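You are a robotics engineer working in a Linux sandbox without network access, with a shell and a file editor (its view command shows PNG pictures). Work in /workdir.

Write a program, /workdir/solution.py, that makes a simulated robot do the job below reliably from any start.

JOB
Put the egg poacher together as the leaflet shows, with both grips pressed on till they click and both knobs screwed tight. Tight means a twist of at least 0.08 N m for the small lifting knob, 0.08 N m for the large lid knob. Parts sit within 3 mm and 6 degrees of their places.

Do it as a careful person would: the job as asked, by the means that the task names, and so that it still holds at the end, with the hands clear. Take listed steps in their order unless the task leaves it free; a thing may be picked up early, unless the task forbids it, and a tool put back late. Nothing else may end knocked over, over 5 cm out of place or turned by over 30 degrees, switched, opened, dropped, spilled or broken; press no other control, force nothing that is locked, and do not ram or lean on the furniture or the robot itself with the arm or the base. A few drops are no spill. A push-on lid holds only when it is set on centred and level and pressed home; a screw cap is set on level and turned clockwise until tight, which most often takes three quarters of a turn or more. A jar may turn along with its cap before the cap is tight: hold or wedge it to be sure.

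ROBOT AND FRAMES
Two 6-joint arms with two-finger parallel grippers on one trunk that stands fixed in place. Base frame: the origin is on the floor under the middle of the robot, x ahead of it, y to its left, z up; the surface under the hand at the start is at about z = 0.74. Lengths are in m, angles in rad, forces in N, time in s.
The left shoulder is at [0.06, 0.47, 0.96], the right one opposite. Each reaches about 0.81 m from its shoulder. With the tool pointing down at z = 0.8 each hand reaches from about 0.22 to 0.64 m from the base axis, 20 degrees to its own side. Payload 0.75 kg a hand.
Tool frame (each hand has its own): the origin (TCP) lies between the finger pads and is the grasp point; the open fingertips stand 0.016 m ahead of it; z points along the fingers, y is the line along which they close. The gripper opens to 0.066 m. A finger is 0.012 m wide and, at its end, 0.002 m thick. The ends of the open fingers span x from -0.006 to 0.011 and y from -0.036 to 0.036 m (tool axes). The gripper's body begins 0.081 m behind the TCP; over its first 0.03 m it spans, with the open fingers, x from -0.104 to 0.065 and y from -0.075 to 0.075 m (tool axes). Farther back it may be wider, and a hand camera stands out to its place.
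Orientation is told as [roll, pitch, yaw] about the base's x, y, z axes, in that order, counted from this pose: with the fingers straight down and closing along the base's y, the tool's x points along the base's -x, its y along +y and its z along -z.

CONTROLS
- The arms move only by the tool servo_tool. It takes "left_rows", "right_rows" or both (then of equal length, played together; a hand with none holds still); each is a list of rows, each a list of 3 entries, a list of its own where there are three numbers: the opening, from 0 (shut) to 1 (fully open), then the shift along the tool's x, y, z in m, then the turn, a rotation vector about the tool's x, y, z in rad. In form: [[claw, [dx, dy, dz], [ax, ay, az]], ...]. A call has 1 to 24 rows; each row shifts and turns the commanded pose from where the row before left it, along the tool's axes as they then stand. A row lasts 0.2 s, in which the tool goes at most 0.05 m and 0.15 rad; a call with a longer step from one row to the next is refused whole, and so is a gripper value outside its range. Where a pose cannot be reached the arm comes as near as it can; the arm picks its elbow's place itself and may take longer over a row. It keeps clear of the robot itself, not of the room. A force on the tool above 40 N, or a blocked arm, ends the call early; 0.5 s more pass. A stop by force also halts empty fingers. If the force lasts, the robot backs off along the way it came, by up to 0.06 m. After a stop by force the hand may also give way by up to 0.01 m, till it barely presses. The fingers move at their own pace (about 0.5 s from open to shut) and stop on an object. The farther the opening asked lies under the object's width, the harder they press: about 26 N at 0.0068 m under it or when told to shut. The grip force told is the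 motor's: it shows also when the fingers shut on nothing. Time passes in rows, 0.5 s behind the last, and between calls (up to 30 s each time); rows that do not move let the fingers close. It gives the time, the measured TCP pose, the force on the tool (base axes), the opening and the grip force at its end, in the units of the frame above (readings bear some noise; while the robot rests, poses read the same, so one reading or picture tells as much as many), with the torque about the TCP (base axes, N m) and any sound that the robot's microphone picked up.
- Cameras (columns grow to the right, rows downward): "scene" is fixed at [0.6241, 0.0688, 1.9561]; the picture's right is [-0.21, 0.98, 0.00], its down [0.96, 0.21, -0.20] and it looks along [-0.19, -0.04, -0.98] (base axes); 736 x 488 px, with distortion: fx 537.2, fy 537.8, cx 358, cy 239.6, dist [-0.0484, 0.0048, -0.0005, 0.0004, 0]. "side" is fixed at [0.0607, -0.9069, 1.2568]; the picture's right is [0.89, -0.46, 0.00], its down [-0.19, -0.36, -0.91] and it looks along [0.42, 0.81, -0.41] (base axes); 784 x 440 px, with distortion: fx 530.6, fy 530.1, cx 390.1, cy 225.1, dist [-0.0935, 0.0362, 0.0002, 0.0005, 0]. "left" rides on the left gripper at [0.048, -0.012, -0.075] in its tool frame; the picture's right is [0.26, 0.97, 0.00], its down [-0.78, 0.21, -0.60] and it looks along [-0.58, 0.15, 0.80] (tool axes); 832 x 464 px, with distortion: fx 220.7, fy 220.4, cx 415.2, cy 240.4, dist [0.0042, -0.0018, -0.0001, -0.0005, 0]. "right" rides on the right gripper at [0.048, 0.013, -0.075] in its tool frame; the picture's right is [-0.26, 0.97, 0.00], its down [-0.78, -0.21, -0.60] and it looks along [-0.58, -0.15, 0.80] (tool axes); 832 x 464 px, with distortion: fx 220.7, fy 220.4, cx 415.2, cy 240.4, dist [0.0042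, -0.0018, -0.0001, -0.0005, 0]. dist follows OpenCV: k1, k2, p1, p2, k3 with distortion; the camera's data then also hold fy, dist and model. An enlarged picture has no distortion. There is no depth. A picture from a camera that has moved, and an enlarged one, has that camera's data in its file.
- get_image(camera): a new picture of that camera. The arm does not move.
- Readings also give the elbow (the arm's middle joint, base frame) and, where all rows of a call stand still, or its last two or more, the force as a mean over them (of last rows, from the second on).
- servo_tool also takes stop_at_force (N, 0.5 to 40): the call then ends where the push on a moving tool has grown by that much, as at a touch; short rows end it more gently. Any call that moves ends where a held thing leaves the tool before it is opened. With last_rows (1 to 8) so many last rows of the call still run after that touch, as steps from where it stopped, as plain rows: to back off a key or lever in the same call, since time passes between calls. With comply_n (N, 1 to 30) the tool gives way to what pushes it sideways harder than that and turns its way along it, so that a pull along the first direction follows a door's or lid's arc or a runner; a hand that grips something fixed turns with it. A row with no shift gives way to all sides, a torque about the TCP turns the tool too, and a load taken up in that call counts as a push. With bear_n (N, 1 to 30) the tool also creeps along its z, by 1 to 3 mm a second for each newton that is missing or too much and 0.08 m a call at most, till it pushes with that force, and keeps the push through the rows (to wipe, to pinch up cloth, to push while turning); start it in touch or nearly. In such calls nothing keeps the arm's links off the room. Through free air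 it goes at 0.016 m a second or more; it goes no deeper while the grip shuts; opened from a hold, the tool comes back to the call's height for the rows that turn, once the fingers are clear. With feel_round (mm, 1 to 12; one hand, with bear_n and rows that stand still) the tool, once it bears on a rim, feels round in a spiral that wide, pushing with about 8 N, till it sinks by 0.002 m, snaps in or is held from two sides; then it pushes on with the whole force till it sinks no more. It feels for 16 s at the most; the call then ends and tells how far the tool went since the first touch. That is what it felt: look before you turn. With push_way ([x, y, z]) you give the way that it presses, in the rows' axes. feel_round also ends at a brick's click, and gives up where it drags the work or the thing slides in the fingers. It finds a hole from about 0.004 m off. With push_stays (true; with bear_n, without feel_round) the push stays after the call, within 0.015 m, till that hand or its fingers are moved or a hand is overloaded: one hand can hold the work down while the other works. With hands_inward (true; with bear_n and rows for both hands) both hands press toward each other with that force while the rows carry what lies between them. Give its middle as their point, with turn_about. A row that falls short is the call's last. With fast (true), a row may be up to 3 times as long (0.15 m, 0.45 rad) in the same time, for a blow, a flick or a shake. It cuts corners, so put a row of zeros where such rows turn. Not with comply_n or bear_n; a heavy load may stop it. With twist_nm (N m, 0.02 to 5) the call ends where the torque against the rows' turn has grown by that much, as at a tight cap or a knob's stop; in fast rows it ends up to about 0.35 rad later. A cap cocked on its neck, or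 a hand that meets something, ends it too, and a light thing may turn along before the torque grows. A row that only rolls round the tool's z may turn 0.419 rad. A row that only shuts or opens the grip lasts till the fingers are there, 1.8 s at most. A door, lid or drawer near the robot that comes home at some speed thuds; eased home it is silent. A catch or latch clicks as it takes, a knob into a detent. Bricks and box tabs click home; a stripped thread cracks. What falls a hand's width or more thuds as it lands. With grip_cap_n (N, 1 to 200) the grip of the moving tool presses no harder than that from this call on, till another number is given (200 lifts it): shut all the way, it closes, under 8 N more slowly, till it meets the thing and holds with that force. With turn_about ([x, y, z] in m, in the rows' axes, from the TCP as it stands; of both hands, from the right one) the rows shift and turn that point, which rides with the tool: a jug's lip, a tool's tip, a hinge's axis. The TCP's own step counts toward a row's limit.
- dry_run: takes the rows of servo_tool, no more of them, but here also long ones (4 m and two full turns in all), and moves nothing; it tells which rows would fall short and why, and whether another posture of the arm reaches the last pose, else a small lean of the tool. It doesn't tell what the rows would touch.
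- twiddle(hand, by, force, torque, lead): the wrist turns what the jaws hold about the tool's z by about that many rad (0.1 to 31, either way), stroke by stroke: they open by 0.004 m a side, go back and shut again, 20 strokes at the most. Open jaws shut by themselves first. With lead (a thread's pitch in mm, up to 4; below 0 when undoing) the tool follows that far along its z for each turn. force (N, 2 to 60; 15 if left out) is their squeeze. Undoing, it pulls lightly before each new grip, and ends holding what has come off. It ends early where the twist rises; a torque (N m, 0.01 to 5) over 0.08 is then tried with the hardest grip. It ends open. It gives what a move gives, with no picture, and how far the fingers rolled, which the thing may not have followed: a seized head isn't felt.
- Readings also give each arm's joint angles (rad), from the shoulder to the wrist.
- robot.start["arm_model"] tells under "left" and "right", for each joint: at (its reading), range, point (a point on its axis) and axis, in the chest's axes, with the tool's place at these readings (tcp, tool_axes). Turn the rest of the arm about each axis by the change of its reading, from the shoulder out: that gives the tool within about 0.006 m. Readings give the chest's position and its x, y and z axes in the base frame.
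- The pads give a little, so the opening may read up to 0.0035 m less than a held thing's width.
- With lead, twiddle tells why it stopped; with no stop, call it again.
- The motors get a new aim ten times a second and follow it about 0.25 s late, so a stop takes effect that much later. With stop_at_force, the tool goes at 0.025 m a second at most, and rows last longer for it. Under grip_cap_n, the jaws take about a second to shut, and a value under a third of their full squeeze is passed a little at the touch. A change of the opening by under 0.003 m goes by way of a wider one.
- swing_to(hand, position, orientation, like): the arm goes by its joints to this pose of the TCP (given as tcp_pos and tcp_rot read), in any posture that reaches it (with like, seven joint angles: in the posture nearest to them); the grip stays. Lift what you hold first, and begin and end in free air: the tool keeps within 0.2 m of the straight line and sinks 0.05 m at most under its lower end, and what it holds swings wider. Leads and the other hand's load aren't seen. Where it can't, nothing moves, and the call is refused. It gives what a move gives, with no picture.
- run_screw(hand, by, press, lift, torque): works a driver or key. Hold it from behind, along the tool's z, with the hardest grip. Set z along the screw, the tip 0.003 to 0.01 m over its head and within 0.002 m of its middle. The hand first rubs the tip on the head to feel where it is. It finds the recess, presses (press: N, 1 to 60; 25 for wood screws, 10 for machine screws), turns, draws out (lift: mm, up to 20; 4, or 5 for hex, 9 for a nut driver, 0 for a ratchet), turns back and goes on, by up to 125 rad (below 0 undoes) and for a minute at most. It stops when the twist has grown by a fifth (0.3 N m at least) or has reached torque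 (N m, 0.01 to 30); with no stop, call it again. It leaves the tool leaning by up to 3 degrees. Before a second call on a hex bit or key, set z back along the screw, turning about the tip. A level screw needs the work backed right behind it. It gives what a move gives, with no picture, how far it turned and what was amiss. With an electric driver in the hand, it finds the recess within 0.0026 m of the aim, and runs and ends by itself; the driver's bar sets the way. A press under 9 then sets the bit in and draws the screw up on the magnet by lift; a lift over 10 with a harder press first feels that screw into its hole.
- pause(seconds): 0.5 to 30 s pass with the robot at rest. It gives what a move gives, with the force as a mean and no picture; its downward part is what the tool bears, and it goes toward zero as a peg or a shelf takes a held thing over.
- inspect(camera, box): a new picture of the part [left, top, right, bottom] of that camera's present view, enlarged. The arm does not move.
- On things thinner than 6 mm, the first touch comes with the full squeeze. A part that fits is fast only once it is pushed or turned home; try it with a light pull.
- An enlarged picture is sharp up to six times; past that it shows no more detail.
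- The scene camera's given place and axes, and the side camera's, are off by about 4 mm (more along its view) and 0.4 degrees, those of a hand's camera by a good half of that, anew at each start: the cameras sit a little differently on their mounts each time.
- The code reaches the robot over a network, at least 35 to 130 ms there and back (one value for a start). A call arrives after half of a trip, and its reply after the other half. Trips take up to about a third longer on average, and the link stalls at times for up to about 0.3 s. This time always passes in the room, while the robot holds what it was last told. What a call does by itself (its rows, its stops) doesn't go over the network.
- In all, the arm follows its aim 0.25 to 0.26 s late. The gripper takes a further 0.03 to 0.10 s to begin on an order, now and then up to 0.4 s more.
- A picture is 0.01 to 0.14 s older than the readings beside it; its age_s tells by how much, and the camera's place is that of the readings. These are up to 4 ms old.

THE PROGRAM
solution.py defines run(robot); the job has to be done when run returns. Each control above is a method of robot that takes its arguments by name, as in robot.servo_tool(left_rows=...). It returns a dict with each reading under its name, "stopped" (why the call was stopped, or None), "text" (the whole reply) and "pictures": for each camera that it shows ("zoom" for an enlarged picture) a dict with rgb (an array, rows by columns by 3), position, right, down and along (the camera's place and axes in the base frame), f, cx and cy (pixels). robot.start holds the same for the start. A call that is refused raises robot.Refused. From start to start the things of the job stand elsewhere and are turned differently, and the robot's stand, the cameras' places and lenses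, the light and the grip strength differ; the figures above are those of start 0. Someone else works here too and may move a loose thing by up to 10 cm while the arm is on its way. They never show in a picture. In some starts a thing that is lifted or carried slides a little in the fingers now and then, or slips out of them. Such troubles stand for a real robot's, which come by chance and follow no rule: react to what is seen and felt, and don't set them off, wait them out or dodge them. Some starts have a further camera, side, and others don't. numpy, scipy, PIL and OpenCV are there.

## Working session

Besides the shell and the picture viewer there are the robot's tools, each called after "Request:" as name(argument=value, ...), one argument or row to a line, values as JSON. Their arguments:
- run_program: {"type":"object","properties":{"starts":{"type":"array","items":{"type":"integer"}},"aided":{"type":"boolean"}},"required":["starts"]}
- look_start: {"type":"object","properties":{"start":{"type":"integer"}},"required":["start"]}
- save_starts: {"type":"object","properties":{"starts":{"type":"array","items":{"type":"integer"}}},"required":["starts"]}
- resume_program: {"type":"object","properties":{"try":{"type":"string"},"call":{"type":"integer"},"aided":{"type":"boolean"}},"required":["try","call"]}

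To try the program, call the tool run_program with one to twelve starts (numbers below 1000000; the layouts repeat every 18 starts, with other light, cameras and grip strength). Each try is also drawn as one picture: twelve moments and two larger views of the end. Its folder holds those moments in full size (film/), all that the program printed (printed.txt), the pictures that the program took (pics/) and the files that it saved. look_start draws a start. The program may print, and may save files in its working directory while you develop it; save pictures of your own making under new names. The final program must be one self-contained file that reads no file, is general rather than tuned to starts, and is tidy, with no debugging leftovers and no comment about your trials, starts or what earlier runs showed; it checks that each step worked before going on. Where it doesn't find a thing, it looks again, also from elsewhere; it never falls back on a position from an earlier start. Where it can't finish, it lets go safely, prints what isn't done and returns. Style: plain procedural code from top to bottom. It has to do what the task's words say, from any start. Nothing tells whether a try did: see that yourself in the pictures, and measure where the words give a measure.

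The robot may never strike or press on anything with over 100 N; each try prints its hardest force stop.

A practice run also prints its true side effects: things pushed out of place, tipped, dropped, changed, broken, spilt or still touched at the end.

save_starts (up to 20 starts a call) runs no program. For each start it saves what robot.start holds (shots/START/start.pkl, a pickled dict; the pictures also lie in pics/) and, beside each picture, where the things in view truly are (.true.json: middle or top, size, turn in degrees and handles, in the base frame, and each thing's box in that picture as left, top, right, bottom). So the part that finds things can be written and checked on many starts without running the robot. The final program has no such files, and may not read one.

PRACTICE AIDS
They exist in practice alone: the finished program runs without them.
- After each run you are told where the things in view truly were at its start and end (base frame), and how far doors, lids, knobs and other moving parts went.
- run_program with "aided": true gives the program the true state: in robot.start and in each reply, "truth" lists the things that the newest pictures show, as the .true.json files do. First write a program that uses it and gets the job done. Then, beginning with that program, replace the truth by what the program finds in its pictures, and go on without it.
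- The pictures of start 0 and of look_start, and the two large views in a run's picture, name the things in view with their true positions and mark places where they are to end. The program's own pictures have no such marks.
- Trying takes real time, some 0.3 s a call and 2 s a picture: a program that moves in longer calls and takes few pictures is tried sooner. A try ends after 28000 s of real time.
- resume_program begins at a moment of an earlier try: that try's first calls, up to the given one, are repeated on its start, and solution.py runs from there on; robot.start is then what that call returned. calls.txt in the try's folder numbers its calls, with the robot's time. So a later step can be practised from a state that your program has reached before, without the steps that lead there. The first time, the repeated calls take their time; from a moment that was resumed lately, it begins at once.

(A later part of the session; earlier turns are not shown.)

```bash
cd /workdir && cat src/f_motion.py src/g_plan.py
```

```text
# ---------------------------------------------------------------- moving

STIFFNESS = np.array([43.0, 265.0, 227.0, 40.0, 37.0, 10.4])
FULL_REACH = 0.59
ROW_SHIFT, ROW_TURN = 0.049, 0.148
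TRAVEL_Z = 0.925
ROOM_WIDTH = 0.6

drive = {}


def start_drive(robot):
    """Keeps for each hand its aim and opening, which way its joints last turned and how they hang off their aim."""
    drive.update(robot=robot, heard="", lenses={camera: make_shot(camera, robot.start["pictures"][camera])
                                                for camera in ("scene", *HANDS)})
    for hand in HANDS:
        drive[hand] = {"aim": read_pose(robot.start, hand), "opening": FULL_OPENING, "way": np.zeros(6),
                       "hang": np.zeros(6), "touching": False}


def tool_pose(place, yaw=0.0, lean=(0.0, 0.0)):
    return frame(place, turn([*lean, 0]) @ turn_z(yaw) @ TOOL_DOWN)


def tool_numbers(hand, pose):
    """Place, yaw and lean of a tool pose; the yaw is counted so that the wrist never passes its stop."""
    axis = np.cross(UP, -pose[:3, 2])
    lean = unit(axis) * np.arctan2(length(axis), -pose[2, 2])
    joints = solve_arm(hand, pose)
    near = joints[0] - joints[5] - joints[3] * np.cos(joints[4])
    return np.r_[pose[:3, 3], near + wrapped(heading(turn(-lean) @ pose[:3, :3] @ TOOL_DOWN) - near), lean[:2]]


def straight_path(hand, start, end, step):
    a, b = tool_numbers(hand, start), tool_numbers(hand, end)
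    count = int(max(length((b - a)[:3]) / step, length((b - a)[3:]) / 0.13)) + 1
    return [tool_pose(c[:3], c[3], c[4:]) for c in np.linspace(a, b, count + 1)[1:]]


def within_reach(hand, pose):
    wrist = wrist_offset(hand, pose)
    excess = length(wrist[:2]) - np.sqrt(FULL_REACH ** 2 - wrist[2] ** 2)
    return shifted(pose, -max(excess, 0) * unit(wrist * [1, 1, 0]))


def play(hand, aims, opening=None, **options):
    """Sets the opening, if one is given, and then sends the hand's aim through these poses."""
    state, still = drive[hand], [[0.0] * 3, [0.0] * 3]
    rows = [] if opening is None else [still]
    state["opening"] = state["opening"] if opening is None else min(opening, FULL_OPENING)
    for aim in aims:
        change = gap(state["aim"], aim)
        count = int(max(length(change[:3]) / ROW_SHIFT, length(change[3:]) / ROW_TURN)) + 1
        for _ in range(count):
            rows.append((change.reshape(2, 3) / count @ state["aim"][:3, :3]).tolist())
            state["aim"] = nudged(state["aim"], change / count)
    rows = [[float(state["opening"] / FULL_OPENING), *row] for row in rows + [still]]
    for first in range(0, len(rows), 24):
        reply = drive["robot"].servo_tool(**options, **{hand + "_rows": rows[first:first + 24]})
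        take_reading(reply)
        drive["heard"] += "".join(line for line in reply["text"].splitlines() if "heard" in line)
        if reply["stopped"]:
            state.update(aim=read_pose(reply, hand), way=np.zeros(6), touching=True)
            if "torque grew" not in reply["stopped"]:
                raise Mishap(reply["stopped"])
            break
    return reply


def joint_lags(hand, joints):
    """How far each joint trails its aim under the arm's weight, and how much farther by friction while it turns."""
    load = abs(joint_loads(hand, joints)[1])
    return np.array([0, -1.7, 0.9, 0, -0.5, 0]) * load * DEG, np.array([0.2, 0.1 + 0.72 * load, 0.28, 0.06, 0.04, 0.1]) * DEG


def follow(hand, track, push=None, **options):
    """Leads the joints along a track, aiming past it by what weight, friction and a downward push (N) take up."""
    state, joints, aims = drive[hand], belief["joints"][hand], []
    if not state["touching"]:
        sag, friction = joint_lags(hand, joints)
        state["hang"] = wrapped(solve_arm(hand, state["aim"]) - joints) - sag - friction * state["way"]
    for before, after in zip([joints] + track, track):
        state["way"] = np.clip(state["way"] + (after - before) / (0.04 * DEG), -1, 1)
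        sag, friction = joint_lags(hand, after)
        give = arm_jacobian(hand, after)[2] * (push or 0) / STIFFNESS
        aims.append(arm_chain(hand, after + state["hang"] + sag + friction * state["way"] - give)[2])
    state["touching"] = push is not None
    return play(hand, aims, **options)


def joint_change(hand, goal, point):
    """How to turn the joints to reach the goal, best at this point of the world.

    The three big joints stick, so the wrist does the work wherever they would have to turn back only a little.
    """
    joints = belief["joints"][hand]
    change = joints_for(hand, goal) - joints
    stuck = (change * drive[hand]["way"] <= 0) & (np.abs(change) < [0.2 * DEG, 0.12 * DEG, 0.8 * DEG, 0, 0, 0])
    slope = np.diag([1, 1, 0.7, 0.04, 0.04, 0.04]) @ lever(point - goal[:3, 3]) @ arm_jacobian(hand, joints + change)
    change[~stuck] += np.linalg.lstsq(np.r_[slope[:, ~stuck], 0.02 * np.eye(6)[:, ~stuck]],
                                      np.r_[slope[:, stuck] @ change[stuck], np.zeros(6)], rcond=None)[0]
    return change * ~stuck


def go(hand, goal, step=0.03, point=None, **options):
    joints = belief["joints"][hand]
    end = joints + joint_change(hand, goal, goal[:3, 3] if point is None else point)
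    path = straight_path(hand, arm_chain(hand, joints)[2], arm_chain(hand, end)[2], step)
    return follow(hand, [solve_arm(hand, pose) for pose in path], **options)


def settle(hand, goal, tolerance, point=None):
    """Goes to the goal and corrects until the point, which rides with the hand, is within the tolerance."""
    point = goal[:3, 3] if point is None else point
    for _ in range(6):
        miss, change = carry(pose_of(hand) @ inverse(goal), point) - point, gap(pose_of(hand), goal)
        if length(miss * [1, 1, 0.7]) < tolerance and length(change[3:]) < 1.5 * DEG or push_felt(hand) > 12:
            break
        go(hand, goal if length(miss) > 4 * MM else nudged(pose_of(hand), 0.7 * change), 0.012, point)


def off_walls(pose):
    if "board" not in known():
        return pose
    sides = carry(pose, hand_solids(FULL_OPENING)["corners"])[..., 1] - place_of("board")[1]
    return shifted(pose, [0, min(ROOM_WIDTH - sides.max(), 0) + max(-ROOM_WIDTH - sides.min(), 0), 0])


def travel(hand, goal, height=TRAVEL_Z, **options):
    """Rises till the tool is at this height, crosses over and comes down to the goal."""
    start, goal = pose_of(hand), within_reach(hand, goal)
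    first, second = (within_reach(hand, shifted(pose, max(height - pose[2, 3], 0) * UP)) for pose in (start, goal))
    rise, cross, sink = (straight_path(hand, a, b, 0.035) if length(gap(a, b)) > 0.1 * MM else []
                         for a, b in ((start, first), (first, second), (second, goal)))
    return follow(hand, [joints_for(hand, pose) for pose in [*rise, *map(off_walls, cross), *sink]], **options)


def park(hand, place=(0.2, 0.3, 1.02)):
    place = np.array(place) * [1, SIDE[hand], 1]
    x, y, _ = place - SHOULDER[hand]
    if length(place_of(hand) - place) > 0.03:
        travel(hand, tool_pose(place, np.arctan2(y, x)), 0.96)


def grip_width(hand):
    return belief["reading"][hand + "_grip_width"]


def push_felt(hand):
    return belief["reading"][hand + "_force"][2]


def look(camera):
    return make_shot(camera, drive["robot"].get_image(camera=camera)["pictures"][camera])


def look_closely(camera, point, radius):
    """An enlarged picture of what is within the radius around a point."""
    lens = drive["lenses"][camera]
    middle = carry(inverse(pose_of(lens["camera"])), point)
    size = np.clip(2 * radius * lens["focal"][1] / max(middle[2], MM) / lens["size"][1], 1 / 6, 0.9) * lens["size"]
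    corner = np.clip(project(lens, middle) - size / 2, 0, lens["size"] - size)
    reply = drive["robot"].inspect(camera=camera, box=[int(edge) for edge in (*corner, *(corner + size))])
    return make_shot(camera, reply["pictures"]["zoom"])


def close_up(camera, name, pose):
    form = SHAPES[KIND[name]]
    return look_closely(camera, carry(pose, form["middle"]), form["radius"] + 0.015)


# ---------------------------------------------------------------- choosing a hand and a hold

FINGERTIP = np.array([3.4, 0, 15.5]) * MM
EASY, USABLE = 4, 40
PAN_REACH = 0.72
LID_DOME = lathe([(115, 21), (90, 33), (60, 42), (30, 47), (10, 48)])

# How each kind of part is held when it stands upright, lies on its side (its x up) or is upside down:
# the x and z of the fingers' ends in its frame and its width there (mm), and the yaws that the hand may have.
ROUND, ACROSS, ALONG = range(0, 360, 15), (-90, 90), (0, 180)
HOLDS = {"pan": [(120.5, 53, 7, ACROSS)],
         "plate": [(0, 3.9, 19.6, ROUND)],
         "lid": [(0, 49.3, 21.6, ROUND)],
         "grip": [(0, 6, 26, ACROSS), (-3, 11, 22, ACROSS), (0, 16, 26, ACROSS)],
         "cup": [(31, 34, 3.7, ACROSS), (31, 34, 3.7, ACROSS), (0, 25, 57.5, ALONG)],
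         "small knob": [(0, 12, 26, ROUND), (-6, 16, 26, ALONG), (0, 21, 26, ALONG)],
         "large knob": [(0, 12.5, 40, ROUND), (-6, 17, 40, ALONG), (0, 23, 40, ALONG)]}

# The tilts (degrees) from which a part that is let go comes to rest in each of these three ways.
RESTS = {"plate": [(0,)], "lid": [(0,)], "grip": [(0, 40), (90, 122), (180,)], "cup": [(0, 45, -45), (), (164,)],
         "small knob": [(0, 15), (90, -90), (180,)], "large knob": [(0, 15), (90, -90), (180,)]}

CELL = 3 * MM
MAP_CORNER, MAP_SIZE = np.array([0.0, -0.75]), np.array([330, 500])


def surface_points(lathes, blocks, spacing=5 * MM):
    points = []
    for part in lathes:
        for radius, height in part["points"]:
            angles = np.linspace(0, 2 * np.pi, int(2 * np.pi * radius / spacing) + 2)
            points.append(part["at"] + np.c_[radius * np.cos(angles), radius * np.sin(angles), height + 0 * angles])
    for part in blocks:
        corners = part["corners"] + 0.8 * part["rounding"] * BLOCK_SIGNS
        points += [np.linspace(corners[a], corners[b], int(length(corners[a] - corners[b]) / spacing) + 2)
                   for a, b, _, _ in BLOCK_EDGES]
    return np.concatenate(points)


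SURFACES = {kind: surface_points([*form["lathes"]] + [LID_DOME] * (kind == "lid"), form["blocks"])
            for kind, form in SHAPES.items()}


def sheet_points(corners, spacing):
    """Points all over a face with four corners, given row by row."""
    a, b, c, d = np.asarray(corners, float)
    across, down = (int(max(length(q - p), length(s - r)) / spacing) + 2 for p, q, r, s in ((a, b, c, d), (a, c, b, d)))
    return np.linspace(np.linspace(a, b, across), np.linspace(c, d, across), down).reshape(-1, 3)


@functools.lru_cache
def skin(kind):
    """Points all over a part, dense enough to fill the cells of the relief."""
    form, spacing, points = SHAPES[kind], 0.7 * CELL, []
    for part in [*form["lathes"]] + [LID_DOME] * (kind == "lid"):
        profile = [point for a, b in zip(part["points"], part["points"][1:])
                   for point in np.linspace(a, b, int(length(b - a) / spacing) + 2)]
        points.append(surface_points([dict(part, points=profile)], [], spacing))
        for hole in part["holes"]:
            points[-1] = points[-1][length(points[-1][:, :2] - np.array(hole) * MM) > HOLE_RADIUS * MM]
    for part in form["blocks"]:
        points += [sheet_points((part["corners"] + part["rounding"] * BLOCK_SIGNS)[face], spacing) for face in BLOCK_FACES]
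    return np.concatenate(points)


def standing(*skipped):
    """The known things that no hand holds, but for the skipped ones and what they carry."""
    apart = [*skipped] + [rider for name in (*HANDS, *skipped) for rider in riders(name)]
    return [name for name in known() if name not in apart]


def cells(points):
    index = np.clip(np.rint((points[..., :2] - MAP_CORNER) / CELL), 0, MAP_SIZE - 1).astype(int)
    return index[..., 0], index[..., 1]


def relief(names, widening):
    """A map of the height of the table with these things on it, their edges moved out (or in) by so many cells."""
    heights = np.full(MAP_SIZE, TABLE_Z)
    for name in names:
        points = carry(pose_of(name), skin(KIND[name]))
        np.maximum.at(heights, cells(points), BOARD_Z if name == "board" else points[:, 2])
    brush = cv2.getStructuringElement(cv2.MORPH_ELLIPSE, 2 * (2 * abs(widening) + 1,))
    return (cv2.dilate if widening > 0 else cv2.erode)(heights, brush)


def obstacles(*skipped):
    """Points on the parts, the robot's stand, the leaflet and what may stand beside the table; and the relief."""
    x, y, _ = place_of("board")
    room = [grid((0.08, 0.18), (-0.6, 0.6), 0.835),
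            np.r_[grid([x + 0.19], (y - 0.3, y + 0.3), TABLE_Z), grid([x + 0.29], (y - 0.3, y + 0.3), 0.99)]]
    room += [np.r_[grid((0.1, 0.75), [wall], TABLE_Z), grid((0.1, 0.75), [wall], 1.04)]
             for wall in (y - ROOM_WIDTH, y + ROOM_WIDTH)]
    points = [sheet_points(corners, 0.018) for corners in room]
    points += [carry(pose_of(name), SURFACES[KIND[name]]) for name in standing(*skipped)]
    return np.concatenate(points), relief(standing(*skipped), -2)


def clearance(pose, width, around):
    """How far the fingers, and how far the rest of a hand at this pose, stay from the obstacles around."""
    points, solids = carry(inverse(pose), around[0]), hand_solids(width)
    points = points[np.abs(points + 0.1 * UP).max(1) < 0.13]
    corners = carry(pose, solids["corners"])
    room = np.minimum((solids["normals"] @ points.T - solids["offsets"][..., None]).max(1).min(1, initial=1),
                      np.min(corners[..., 2] - around[1][cells(corners)], 1))
    return room[solids["tracked"]].min(), room[~solids["tracked"]].min()


def strain(hand, pose):
    """How awkward a pose is for the arm: 0 is easy, and 1 is as far as it should go."""
    joints, wrist = solve_arm(hand, pose) - belief["value"][hand][:6], wrist_offset(hand, pose)
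    stop = np.minimum(joints - JOINT_LOW, JOINT_HIGH - joints).min()
    return max(0, (length(wrist) - 0.53) / 0.055, 1.3 - stop / (30 * DEG), 1.6 - joints[4] / (20 * DEG),
               (0.22 - length(wrist[:2])) / 0.1, abs(joints[3]) / (40 * DEG) - 1.5)


def backed(pose, distance):
    """The tool's pose drawn back as nearly straight up as its fingers allow."""
    return shifted(pose, distance * unit(UP - pose[2, 1] * pose[:3, 1]))


def pose_cost(hand, pose, width, around, hover):
    """How bad it is to come down to this pose from the hover height; below 1 is good."""
    if pose[2, 2] > -0.3 or length(wrist_offset(hand, pose)) > FULL_REACH:
        return np.inf
    worst = max(strain(hand, pose), strain(hand, backed(pose, hover)) - 0.15)
    if worst > 1.15:
        return np.inf
    tips, body = clearance(pose, width, around)
    tight = max(0, 1.3 - tips / (3 * MM), 1.3 - body / (14 * MM))
    return worst ** 2 + tight ** 2 + 60 * max(worst - 1, tight - 1, 0)


def posture(name):
    """0 if the part stands upright, 1 if it lies on its side, 2 if it is upside down."""
    quarters = tilt(pose_of(name)) / (np.pi / 2)
    return 0 if name in LARGE else 2 * round(quarters / 2) if name in CUPS else round(quarters)


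def width_of(name):
    holder = belief["holder"][name]
    return drive[holder]["load width"] if holder in HANDS else HOLDS[KIND[name]][posture(name)][2] * MM


def hold_pose(kind, yaw, pitch, quarters=0):
    """The tool's pose in the frame of a part that it holds; with a positive pitch it leans to its camera's side."""
    (x, z, _, _), upright = HOLDS[kind][quarters], turn([0, quarters * np.pi / 2, 0])
    axes = upright @ turn_z(yaw) @ TOOL_DOWN @ turn([0, -pitch, 0])
    return frame(([x, 0, z] + 5 * abs(np.sin(pitch)) * upright[:, 2]) * MM - axes @ FINGERTIP, axes)


def hold_choices(name):
    """Each hand and hold in which the part can be moved now, with what that hold costs by itself."""
    if belief["holder"][name] in HANDS:
        return [(belief["holder"][name], inverse(belief["value"][name]), 0)]
    kind, quarters = KIND[name], posture(name)
    return [(hand, hold_pose(kind, yaw * DEG, pitch * DEG, quarters), (pitch / 60) ** 2)
            for hand in HANDS for yaw in HOLDS[kind][quarters][3] for pitch in range(-30, 60, 5)]


def hold_costs(name, holds, poses, spare):
    """The cost of each hold (columns) with the part at each pose (rows) and the fingers opened by spare."""
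    around, width, costs = obstacles(name), width_of(name) + spare, {}

    def cost(hand, pose):
        key = (hand, *np.round(pose[:3].ravel(), 3))
        if key not in costs:
            costs[key] = pose_cost(hand, pose, width, around, 0.04)
        return costs[key]

    return np.array([[cost(hand, pose @ hold) + own for hand, hold, own in holds] for pose in poses])


def usable_holds(name):
    """The holds in which the part can be taken from where it is, with what that costs."""
    holds = hold_choices(name)
    if belief["holder"][name] in HANDS:
        return holds
    costs = hold_costs(name, holds, [pose_of(name)], 2 * MM if belief["holder"][name] else 8 * MM)[0]
    return [(hand, hold, cost) for (hand, hold, _), cost in zip(holds, costs) if cost < USABLE]


def plan_move(name, goals, biases=0):
    """The best way to bring a part to one of several poses: its cost, the hand, the hold and that pose's index."""
    holds = usable_holds(name)
    if not holds:
        return np.inf, None, None, None
    costs = hold_costs(name, holds, goals, 4 * MM)
    index, choice = np.unravel_index(np.argmin(costs + np.reshape(biases, (-1, 1))), costs.shape)
    return costs[index, choice], *holds[choice][:2], index


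def free_spots(name):
    """Places on the board with room for the part, the roomiest first."""
    free = np.uint8(relief(standing(name), 1) < BOARD_Z + MM)
    spots, chosen = carry(pose_of("board"), grid(np.linspace(-0.11, 0.07, 7), np.linspace(-0.38, 0.38, 27))), []
    rooms = cv2.distanceTransform(free, cv2.DIST_L2, 5)[cells(spots)] * CELL - SHAPES[KIND[name]]["radius"]
    for index in np.argsort(-rooms):
        if not chosen or rooms[index] > 5 * MM and length(spots[index] - spots[chosen]).min() > 0.07:
            chosen.append(index)
    return [(*spots[index, :2], BOARD_Z) for index in chosen[:8]]


def rest_poses(name, tilts):
    """Poses with these tilts in which the part can be let go just over the board."""
    rests = [frame(axes=turn([0, -tip * DEG, 0])) for tip in tilts]
    for rest in rests:
        rest[2, 3] = 2 * MM * (tilt(rest) > 0) - carry(rest, SURFACES[KIND[name]])[:, 2].min()
        if belief["holder"][name] in HANDS:
            ends = FINGERTIP + grid((-5 * MM, 5 * MM), np.array([-0.5, 0.5]) * (width_of(name) + 8 * MM))
            rest[2, 3] += np.clip(2.5 * MM - carry(rest @ inverse(belief["value"][name]), ends)[:, 2].min(), 0, 0.01)
    return [frame(spot, turn_z(yaw * DEG)) @ rest for spot in free_spots(name) for yaw in range(0, 360, 30)
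            for rest in rests]


def plan_rest(name, seats=()):
    """The best way to put a part on the board: more upright than now, or else where it can be taken on to a seat.

    Returns its cost, the hand, the hold and the pose in which to let go.
    """
    rests, onward = RESTS[KIND[name]], 0
    if posture(name):
        seats = rest_poses(name, sum(rests[:posture(name)], ()))
        cost, hand, hold, index = plan_move(name, seats, [2 * tilt(seat) for seat in seats])
        if cost < 3 * EASY:
            return cost, hand, hold, seats[index]
    held = belief["holder"][name] in HANDS
    goals = rest_poses(name, sum(rests, ()) if held else rests[posture(name)][:1])
    if seats and not held:
        holds = hold_choices(name)
        costs = hold_costs(name, holds, seats, 4 * MM).min(0)
        holds = [(*holds[index][:2], costs[index]) for index in np.argsort(costs)[:12]]
        onward = hold_costs(name, holds, goals, 8 * MM).min(1).clip(max=USABLE)
    cost, hand, hold, index = plan_move(name, goals, onward + np.array([4 * tilt(goal) for goal in goals]))
    return cost, hand, hold, goals[index or 0]


def crowding(name, shifts):
    """For each shift of a part, how many of its points would then lie under, over or close beside other parts."""
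    heights, points = relief(standing(name, "board"), 2), carry(pose_of(name), SURFACES[KIND[name]])
    floor = max(points[:, 2].min(), TABLE_Z) + 1.5 * MM
    return np.array([np.sum(heights[cells(points + shift)] > floor) for shift in shifts])


def in_pan(name, radius=0.11):
    return length((place_of(name) - place_of("pan"))[:2]) < radius


def way_out(name):
    """The shifts that lift a part, first drawing it away from what it could catch on."""
    shifts = grid(*2 * [5 * MM * np.arange(-15, 16)])
    slide = shifts[np.argmin(crowding(name, shifts) + length(shifts) / (3 * MM))]
    return [slide + 5 * MM * UP, 0.02 * UP] if slide.any() and not in_pan(name) else [0.02 * UP]


def plan_slide():
    """How to slide the pan to where both arms reach it well: the cost, the hand, its hold on the rim and the shift."""
    def distance(shift):
        return np.max([length((place_of("pan") + shift - SHOULDER[hand])[..., :2]) for hand in HANDS], 0)

    shifts, plans = grid(*2 * [0.01 * np.arange(-10, 11)]), [(np.inf, None, None, None)]
    if distance(0) > PAN_REACH:
        blocked = np.maximum(crowding("pan", shifts), crowding("pan", shifts / 2)) > crowding("pan", [0])
        shift = shifts[np.argmin(distance(shifts).clip(min=PAN_REACH - 0.03) + 0.1 * length(shifts) + blocked)]
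        around, spins = obstacles(), np.outer([-DEG, DEG], [45, 70, 90, 110, 135]).ravel()
        for (hand, hold, own), spin in itertools.product(hold_choices("pan"), spins):
            if distance(shift) < distance(0) - 0.01 and not riders(hand):
                hold = frame(axes=turn_z(spin)) @ hold
                pose = pose_of("pan") @ hold
                cost = sum(pose_cost(hand, shifted(pose, way), 0.025, around, 0.04) for way in (0, shift))
                plans.append((cost + own + length(np.cross(pose[:3, 1], unit(shift))), hand, hold, shift))
    return min(plans, key=lambda plan: plan[0])


def plan_view(name, way):
    """The best hand and tool pose for a look at a part from this direction, and the cost."""
    around, marks, plans = obstacles(), carry(pose_of(name), SURFACES[KIND[name]][::7]), []
    for hand, yaw, lean in itertools.product(HANDS, np.radians(range(0, 360, 20)), (0, 0.5)):
        mount = belief["value"][hand + " camera"]
        axes = turn_z(yaw) @ TOOL_DOWN @ turn([0, -lean, 0])
        pose = frame(marks.mean(0) + 0.19 * unit(way) - axes @ mount[:3, 3], axes)
        seen = carry(inverse(pose @ mount), marks)
        unseen = np.any(np.abs(seen[:, :2]) > seen[:, 2:] * [1.3, 0.85], 1) | shape_hides(
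            fingers(FULL_OPENING), mount[:3, 3], carry(inverse(pose), marks), 3 * MM)
        plans.append((pose_cost(hand, pose, FULL_OPENING, around, 0) + 8 * unseen.mean()
                      + 0.1 * length(solve_arm(hand, pose) - belief["joints"][hand]), hand, pose))
    return min(plans, key=lambda plan: plan[0])


def plan_strokes(name):
    """The longest stroke that turns a mounted knob: the hand, its pitch, and its yaw at the start and at the end."""
    around, width, centre, plans = obstacles(name), width_of(name) + 14 * MM, frame(place_of(name)), []
    for hand, pitch in itertools.product(HANDS, np.radians(range(15, 60, 5))):
        toward = place_of(name) - SHOULDER[hand]
        yaws = np.arctan2(toward[1], toward[0]) + np.radians(range(75, -76, -5))
        free = [pose_cost(hand, centre @ hold_pose(name, yaw, pitch), width, around, 0) < 1.1 for yaw in yaws]
        for good, group in itertools.groupby(zip(free, yaws), lambda pair: pair[0]):
            span = [yaw for _, yaw in group]
            plans += [(span[0] - span[-1] - 0.9 * pitch, hand, pitch, span[0], span[-1])] * int(good and len(span) > 6)
    if not plans:
        raise Mishap(f"no hand can turn the {name}")
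    return max(plans)[1:]
```

```bash
cd /workdir && cat src/h_find.py src/i_hands.py
```

```text
# ---------------------------------------------------------------- finding the parts

GOOD_FIT = 0.88
YAWS = {"board": np.arange(-6, 6.1, 0.5), "pan": range(-90, 90, 2), "plate": range(-30, 30, 2), "lid": range(1),
        "grip": range(-90, 90, 5), "cup": range(0, 360, 5), "small knob": range(1), "large knob": range(1)}

# The tilts (degrees) in which a part that has fallen over looks different from above.
FALLEN = {"grip": [90], "cup": [164], "small knob": [90], "large knob": [90]}

# Where the left hand stands for each new look (the right one opposite), and the cameras that look.
LOOKOUTS = [((0.1, 0.2, 1.08), ["scene"]), ((0.28, 0.42, 1.08), ["scene", *HANDS]), ((0.42, 0.2, 1.02), HANDS)]


def placings(shot, kind, poses, span, step, taken=()):
    """Slides a part's outline over the picture around each pose; returns where each fits best, the best first."""
    form, camera, found = SHAPES[kind], pose_of(shot["camera"]), []
    shifts = grid(*2 * [np.arange(-span, span + step / 2, step)])
    distance = np.median([length(pose[:3, 3] - camera[:3, 3]) for pose in poses])
    reach = max(0.6 * step * shot["focal"][0] / distance, 1)
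    maps = near_edge_maps(shot, reach)
    for pose in poses:
        view = inverse(camera) @ pose
        eye, middle = inverse(view)[:3, 3], carry(view, form["middle"])
        lines = shape_lines(form, eye, min(form["radius"] / 7, 0.017))
        shown = ~shape_hides(form, eye, lines[0] + 0.4 * MM * lines[2])
        points, ways, outs, outline = (part[shown] for part in lines)
        pixels, along, out = (project(shot, carry(view, points + MM * way)) for way in (0, ways, outs))
        normals = unit((along - pixels)[:, ::-1] * [1, -1])
        normals *= np.sign(np.sum(normals * (out - pixels), 1))[:, None]
        moves = project(shot, middle + shifts @ camera[:3, :3]) - project(shot, middle)
        scores = np.sum(line_scores(shot, maps, pixels + moves[:, None], normals, form["tint"], outline, reach) - 0.2, 1)
        for place in taken:
            scores[length((pose[:3, 3] + shifts - along_sight(shot, place, pose[2, 3]))[:, :2]) < 0.7 * form["radius"]] = 0
        found.append((scores.max(), shifted(pose, shifts[scores.argmax()])))
    return [pose for _, pose in sorted(found, key=lambda pair: -pair[0])]


def along_sight(shot, place, height):
    """The point at this height that lies in line with the place, seen from the camera."""
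    ray = place - place_of(shot["camera"])
    return place + ray * (height - place[2]) / ray[2]


def turned_about_middle(kind, pose, vector):
    middle = frame(SHAPES[kind]["middle"])
    return nudged(pose @ middle, np.r_[0, 0, 0, vector]) @ inverse(middle)


def spun(kind, pose, skip):
    """The pose turned about the part's middle in all ways that make it look different."""
    axis, yaws = (pose[:3, 2], YAWS[kind]) if tilt(pose) < TIPPED else (UP, range(0, 360, 5))
    return [turned_about_middle(kind, pose, yaw * DEG * axis) for yaw in yaws[::skip]]


def candidates(overview, name, taken):
    """Poses where a part may be, the likeliest first."""
    kind, size, found = KIND[name], SHAPES[KIND[name]]["radius"], []
    skip = {"board": 1, "pan": 45, "plate": 8, "grip": 4}.get(kind, 99)
    tiles = grid(np.arange(0.27, 0.8, 0.12), np.arange(-0.6, 0.61, 0.12), TABLE_Z if kind == "board" else BOARD_Z)
    poses = [pose for tile in tiles if abs(tile[1]) < 0.66 - size for pose in spun(kind, frame(tile), skip)]
    for pose in placings(overview, kind, poses, 0.06, 5 * MM, taken):
        if len(found) < 5 and all(length(pose[:3, 3] - other[:3, 3]) > 0.03 for other in found):
            found.append(pose)
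    if name in belief["lost"]:
        x, y, _ = belief["lost"][name][:3, 3]
        poses = [pose for z in (0.01, 0.035, 0.06) for lean in grid(*2 * [(-0.22, 0, 0.22)])
                 for pose in spun(kind, frame([x, y, BOARD_Z + z], turn(lean)), skip // 2)]
        found.insert(0, placings(overview, kind, poses, 0.09, 4 * MM, [] if name in LARGE else taken)[0])
    return found


def footing(shot, name, pose):
    """The pose moved along the line of sight until the part is borne all round, and how uneven the ground is."""
    heights, points = relief(standing(name), -1), SURFACES[KIND[name]] @ pose[:3, :3].T
    x, y, _ = (points - pose[:3, :3] @ SHAPES[KIND[name]]["middle"]).T
    for height in np.arange(TABLE_Z + 0.15, TABLE_Z - MM / 2, -MM) - points[:, 2].min():
        place = along_sight(shot, pose[:3, 3], height)
        borne = points[:, 2] + height < heights[cells(points + place)] + MM / 2
        sides = np.sort(np.arctan2(y[borne], x[borne]))
        if borne.any() and np.diff(sides, append=sides[0] + 2 * np.pi).max() < 210 * DEG:
            break
    foot = place + points[points[:, 2] < points[:, 2].min() + 5 * MM + 0.2 * SHAPES[KIND[name]]["radius"]]
    floors = np.append(heights[cells(foot + 4 * MM * unit(foot - foot.mean(0)))], foot[:, 2].min())
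    middle = heights[cells(foot.mean(0) + 7 * MM * unit((foot - foot.mean(0)) * [1, 1, 0]))]
    steady = floors.max() - MM < min(foot[:, 2].min(), middle.min())
    return frame(place, pose[:3, :3]), 0 if steady else min(np.ptp(floors), 0.045)


def lean_spread(name, step):
    return DEG + min(0.5 * step / SHAPES[KIND[name]]["radius"], 14 * DEG)


def believe_seen(camera, name, pose, lean, depth):
    """Believes in a part where a camera shows it, but for its lean and its distance from that camera."""
    seen, slack = inverse(pose_of(camera)) @ pose, max(1.5 * MM, SHAPES[KIND[name]]["radius"] / 100)
    believe(name, seen, np.zeros(6), camera)
    belief["cov"][SLOT[name], SLOT[name]][:3, :3] += np.outer(*2 * [depth * unit(seen[:3, 3])])
    hand_over(name, None, [slack, slack, slack, 0, 0, 0])
    turns = lever(-pose[:3, :3] @ SHAPES[KIND[name]]["middle"])[:, 3:] * [lean, lean, 3 * DEG]
    belief["cov"][SLOT[name], SLOT[name]] += turns @ turns.T


def match(shot, name, guess):
    """Tries the ways in which a part may lie near the guess; returns the best fit and its pose."""
    kind, before, best = KIND[name], snapshot(), (0, guess)
    for tip in [0] + FALLEN.get(kind, []):
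        pose = turned_about_middle(kind, level(guess), -tip * DEG * level(guess)[:3, 1]) if tip else guess
        for skip, span, stride in ((3, 15 * MM, 2.5 * MM), (1, 1.2 * MM, 0.6 * MM)):
            rested, step = footing(shot, name, pose)
            pose = placings(shot, kind, spun(kind, pose if name in LARGE else rested, skip), span, stride)[0]
            believe_seen(shot["camera"], name, pose, lean_spread(name, step), 0.012)
            fit, pose = try_fit(shot, name)
            recall(before)
        if fit > best[0] + 0.04 * (kind != "grip"):
            best = fit, pose
        if fit > GOOD_FIT + 0.1 * (kind == "grip"):
            break
    return best


def find(camera, overview, name, best=0.6):
    """Looks closely at the likely places of a part, and believes in the one that fits best, if one fits."""
    size, found = SHAPES[KIND[name]]["radius"], None
    taken = [place_of(other) for other in known() if other != name
             and (KIND[other] == KIND[name] or {name, other} <= {*LARGE} or {name, other} <= {*FASTENED})
             and other not in riders(name)]
    for guess in candidates(overview, name, taken):
        fit, pose = match(overview if name == "board" else close_up(camera, name, guess), name, guess)
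        dbg("  cand", name, "%.2f" % fit, np.round(pose[:3, 3] / MM), round(tilt(pose) / DEG))
        if fit > best and (name in LARGE or all(length(pose[:3, 3] - place) > size / 2 for place in taken)):
            best, found = fit, pose
        if best > (GOOD_FIT if name in belief["lost"] else 0.78):
            break
    if found is not None:
        if name in known(LARGE):
            period = {"pan": np.pi, "plate": np.pi / 3, "lid": DEG}[name]
            found = found @ frame(axes=turn_z(period * round((heading(pose_of(name)) - heading(found)) / period)))
        rested, step = footing(overview, name, found)
        flat, flat_step = footing(overview, name, level(found))
        believe_seen(overview["camera"], name, rested, lean_spread(name, step), 0.1)
        if flat_step < MM and tilt(found) < 4 * DEG:
            filter_update(locate(name)[1][2:5], gap(rested, flat)[2:5], [0.3 * MM, 0.1 * DEG, 0.1 * DEG])
        else:
            filter_update(locate(name)[1][2:3], np.zeros(1), [MM + step / 3])
    dbg("find", name, "%.2f" % best, None if found is None else (np.round(place_of(name) / MM), round(heading(found) / DEG), round(tilt(found) / DEG), round(step / MM)))


def survey(*needed):
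    """Finds, with the arms out of the way, the parts that are missing or not where they were last seen."""
    for place, cameras in LOOKOUTS:
        for hand in HANDS:
            park(hand, place)
        for camera in cameras:
            overview, loose = look(camera), [name for name in known(THINGS[1:]) if not belief["holder"][name]]
            for name in THINGS:
                if name not in known() and (name == "board" or "board" in known()):
                    find(camera, overview, name)
            for name in loose if camera == "scene" else []:
                doubt(name, LOOSE)
                fit = try_fit(close_up(camera, name, pose_of(name)), name)[0]
                if fit < 0.72:
                    find(camera, overview, name, max(fit + 0.1, 0.7))
        if len(known(needed)) == len(needed):
            return
    raise Mishap("cannot see the " + ", ".join(name for name in needed if name not in known()))


def slot_faces(shot, name):
    """For each long face of a grip that a picture shows well: its outward normal, and how clearly a slot is in it.

    The face looks different just inside and just outside each end of a slot.
    """
    pose, middle, faces = pose_of(name), SHAPES["grip"]["middle"], []
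    view = inverse(pose_of(shot["camera"])) @ pose
    for out in np.array([(13, 0, 0), (-13, 0, 0), (0, 0, 11), (0, 0, -11)]) * MM:
        across = np.linspace(-6, 6, 25)[:, None] * MM * np.cross(unit(out), [0, 1, 0])
        pixels = project(shot, carry(view, middle + out + across + grid([0], (-0.025, -0.017, 0.017, 0.025))[:, None]))
        if unit(out) @ unit((inverse(view)[:3, 3] - middle - out) * [1, 0, 1]) > 0.3 and inside(shot, pixels).all():
            light = np.log(sample(cv2.blur(shot["image"][..., 0], (3, 3)), pixels) + 8)
            darker = light[[0, 3]] - light[[1, 2]]
            faces.append((pose[:3, :3] @ unit(out), np.min(darker.max(1) - np.median(darker, 1))))
    return faces


# ---------------------------------------------------------------- taking parts and putting them down

# How each kind of part is lowered onto its seat, and any part onto the board: the heights (mm) at which it is lined
# up, the one at which it strikes if it is off, the one that it has to reach, and the pushes (N) that take it there.
DESCENTS = {"grip": ((19, 15.5), 13, 0, (5, 9, 13, 17)), "cup": ((30, 15, 7), 7, 1, (2,)),
            "plate": ((27, 20), 15, 0, (3,)), "lid": ((22, 16, 11), 7, 0, (3,)), "board": ((18, 10), 10, 0, (0,)),
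            "small knob": ((16, 12), 9.5, 5.5, (4,)), "large knob": ((16, 12), 9.5, 5.5, (4,))}

# Where a part is tried, one spot after the other, around the place where its seat is believed to be.
PECKS = [0.45 * MM * np.sqrt(max(count - 1, 0)) * turn_z(2.4 * count)[:, 0] for count in range(18)]


def nearby(point):
    return [name for name in known(THINGS[1:]) if length((place_of(name) - point)[:2]) < 0.28]


def glance(hand, *names, closely=False):
    """Fits all that is near to pictures from the hand, and from above if a large part is named; returns the views."""
    views, near = [], nearby(place_of(hand))
    for name in [name for name in names if name in LARGE][:1]:
        views.append(observe(close_up("scene", name, pose_of(name)), near))
    views.append(observe(look(hand), near + [hand]))
    if closely:
        views.append(observe(look_closely(hand, carry(pose_of(hand), FINGERTIP) - 0.012 * UP, 0.045), near + [hand]))
    return views


def expect(views, *names):
    for name in known(names):
        if fit_of(name, *views, unseen=1) < 0.42:
            raise Mishap(f"the {name} is not where it should be")


def notice_moves(views):
    """Calls for a new survey, once for each loose part, if the views ought to show it and do not."""
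    for name in known(THINGS):
        shown = any(name in view and view[name]["share"] > 0.3 for view in views)
        if shown and not belief["holder"][name] and name not in belief["missed"] and fit_of(name, *views, unseen=1) < 0.3:
            belief["missed"].add(name)
            raise Mishap(f"the {name} is not where it was")


def try_turned(shot, name):
    """Lets a cup's tab, a knob's foot or a grip's slot point another way, if that fits the picture better."""
    kind, pose, before = KIND[name], pose_of(name), snapshot()
    doubt(name, NUDGED * (name in GRIPS))
    fit = try_fit(shot, name)[0]
    if name in CUPS:
        other = placings(shot, kind, spun(kind, pose, 1), 0, 1.5 * MM)[0]
    else:
        other = turned_about_middle(kind, pose, np.pi * pose[:3, 0] if name in KNOBS else np.pi / 2 * pose[:3, 1])
    belief["value"][name] = belief["value"][name] @ inverse(pose) @ other
    better = try_fit(shot, name)[0] if length(gap(pose, other)[3:]) > 6 * DEG else 0
    dbg("  other", name, "%.2f %.2f" % (fit, better), np.round(gap(pose, other)[3:] / DEG), round(tilt(pose) / DEG))
    if better < fit + (0.04 if name in CUPS else 0.08):
        recall(before)


def examine(hand, name, may_turn=True):
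    """Looks well at a part that is to be taken."""
    doubt(name, LOOSE)
    views = glance(hand, name)
    notice_moves(views)
    if name not in LARGE and fit_of(name, *views) > 0.3:
        shot = close_up(hand, name, pose_of(name))
        doubt(name, LOOSE)
        if may_turn:
            try_turned(shot, name)
        views = [observe(shot, [name])]
    if fit_of(name, *views) < POOR_FIT:
        forget(name)
        raise Mishap(f"the {name} is not where it was")


def held_by(hand):
    return [name for name in known() if belief["holder"][name] == hand]


def holds(hand, name):
    return -3.6 * MM < grip_width(hand) - width_of(name) < 2 * MM and grip_width(hand) > 1.5 * MM


def take(hand, name, hold):
    """Picks the part up in this hold and lifts it a little."""
    planned = pose_of(name)
    park(OTHER[hand])
    travel(hand, backed(planned @ hold, 0.06), opening=opening_at(name, planned @ hold))
    for height in (0.024, 0.02):
        examine(hand, name, may_turn=name not in GRIPS)
        change = gap(planned, pose_of(name))
        if length(change[:3]) > 0.015 or length(change[3:]) > 15 * DEG:
            raise Mishap(f"the {name} lies otherwise than planned")
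        settle(hand, backed(pose_of(name) @ hold, height), 5 * MM)
    settle(hand, pose_of(name) @ hold, 1.3 * MM)
    drive[hand]["load width"] = width_of(name)
    hand_over(name, hand, HANDLED)
    play(hand, [], opening=0)
    belief["felt"][name] = 0 if holds(hand, name) else grip_width(hand)
    for shift in way_out(name) if holds(hand, name) else []:
        dbg("  lift", np.round(shift / MM))
        go(hand, shifted(pose_of(hand), shift), 0.01)
    if not holds(hand, name):
        raise Mishap(f"the fingers missed the {name}")
    check_load(hand, name)


def check_load(hand, name, base=None, closely=False):
    """Sees how the part sits in the fingers now, and where its base is."""
    doubt(name, SLIDING)
    expect(glance(hand, name, base, closely=closely), name, base)


def opening_at(name, pose):
    """An opening that frees the part and keeps the fingers off its neighbours."""
    around = obstacles(name)
    roomy = [spare for spare in (16 * MM, 11 * MM) if clearance(pose, width_of(name) + spare, around)[0] > 1.9 * MM]
    return width_of(name) + max(roomy, default=7 * MM)


def withdraw(hand):
    go(hand, within_reach(hand, backed(pose_of(hand), 0.045)), 0.012)


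def jostled(base):
    """Allows for the base, and what it stands on, having been pushed a little."""
    while base:
        doubt(base, LOOSE)
        base = belief["holder"][base]


def convey(hand, name, goal):
    """Carries a part to the goal, no higher than it takes to clear what stands on the way."""
    heights, corners = relief(standing(name), 6), hand_solids(width_of(name))["corners"]
    points = np.concatenate([sheet_points(solid[face], 0.02) for solid in corners for face in BLOCK_FACES]
                            + [carry(belief["value"][name], skin(KIND[name])[::5])])
    path = [pose_of(hand), *map(off_walls, straight_path(hand, pose_of(hand), goal, 0.02))]
    levels = [pose[2, 3] + max(0, 0.018 + np.max(heights[cells(swept)] - swept[:, 2]))
              for pose in path for swept in [carry(pose, points)]]
    levels = np.minimum(np.maximum.accumulate(levels), np.maximum.accumulate(levels[::-1])[::-1])
    stops = [within_reach(hand, shifted(pose, (levels[max(index - 1, 0):index + 2].max() - pose[2, 3]) * UP))
             for index, pose in enumerate(path)]
    follow(hand, [joints_for(hand, pose) for a, b in zip([path[0], *stops], [*stops, goal])
                  for pose in straight_path(hand, a, b, 0.025)])


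def lower(hand, name, base, seat):
    """Brings a held part onto a seat on its base, or with no base to a pose in the world.

    Where it strikes instead of going in, it is lifted, looked at and tried again a little to the side.
    Tells whether it got there.
    """
    heights, mouth, depth, pushes = DESCENTS[KIND[name] if base else "board"]

    def place(height, shift=0):
        return shifted((level(pose_of(base)) if base else frame()) @ seat, height * MM * UP + shift)

    def tool(height, shift=0):
        return place(height, shift) @ inverse(belief["value"][name])

    def height_now():
        return (place_of(name)[2] - place(0)[2, 3]) / MM

    convey(hand, name, tool(heights[0] + 15))
    check_load(hand, name, base)
    drive["heard"], jams = "", 0
    for shift in PECKS:
        go(hand, tool(heights[0]), 0.008)
        check_load(hand, name, base, closely=name in FASTENED)
        for height in heights[1:]:
            settle(hand, tool(height, shift), 1.2 * MM if base else 3 * MM, place(height, shift)[:3, 3])
        rep("lined", hand, name, place(0))
        for height in (mouth - 3, mouth - 4.5, mouth - 6.5):
            if height_now() > mouth - 1.8 and push_felt(hand) < 7:
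                go(hand, tool(height, shift), 0.002, place(height, shift)[:3, 3], push=0)
                rep("enter", hand, name, place(0))
        jostled(base)
        if height_now() > mouth - 1.8 and base:
            continue
        for push in pushes:
            if "snap" not in drive["heard"] and push_felt(hand) < 18:
                go(hand, tool(depth, shift), 0.003, place(depth, shift)[:3, 3], push=push)
                rep("push%d" % push, hand, name, place(0))
        if "snap" in drive["heard"] or not base:
            return True
        check_load(hand, name, base, closely=name in FASTENED)
        rep("seated", hand, name, place(0))
        if name not in GRIPS and height_now() < depth + 2.2:
            return True
        jams += 1
        if jams == 5:
            break
    go(hand, tool(heights[0]), 0.008)
    return False


def deliver(hand, name, hold, base, seat):
    """Takes a part to a seat and lets go. If it does not go in, it is put aside to be gripped afresh."""
    if name not in held_by(hand):
        take(hand, name, hold)
    dbg("inhand", gap(inverse(hold), belief["value"][name]) / UN, grip_width(hand))
    if not lower(hand, name, base, seat):
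        put_on_board(name)
        raise Mishap(f"the {name} does not go in")
    jostled(base)
    opening = opening_at(name, pose_of(hand))
    hand_over(name, base, HANDLED)
    if "snap" in drive["heard"] and name in GRIPS:
        believe(name, seat, np.repeat([0.15 * MM, 0.2 * DEG], 3), base)
    if not base:
        forget(name)
    play(hand, [], opening=opening)
    withdraw(hand)


def put_on_board(name, seats=()):
    cost, hand, hold, goal = plan_rest(name, seats)
    dbg("REST", name, hand, "cost %.1f" % cost, goal[:3, 3] / MM, round(tilt(pose_of(name)) / DEG), round(tilt(goal) / DEG))
    if cost > USABLE:
        raise Mishap(f"no hand can move the {name}")
    deliver(hand, name, hold, None, goal)
    survey(name)


def recover():
    """Frees the hands that hold nothing and finds all parts anew."""
    for hand in HANDS:
        for name in held_by(hand):
            if not holds(hand, name):
                forget(name)
        if not held_by(hand) and drive[hand]["opening"] == 0:
            play(hand, [], opening=grip_width(hand) + 0.01)
        if not held_by(hand) and place_of(hand)[2] < TRAVEL_Z:
            withdraw(hand)
    survey()
```

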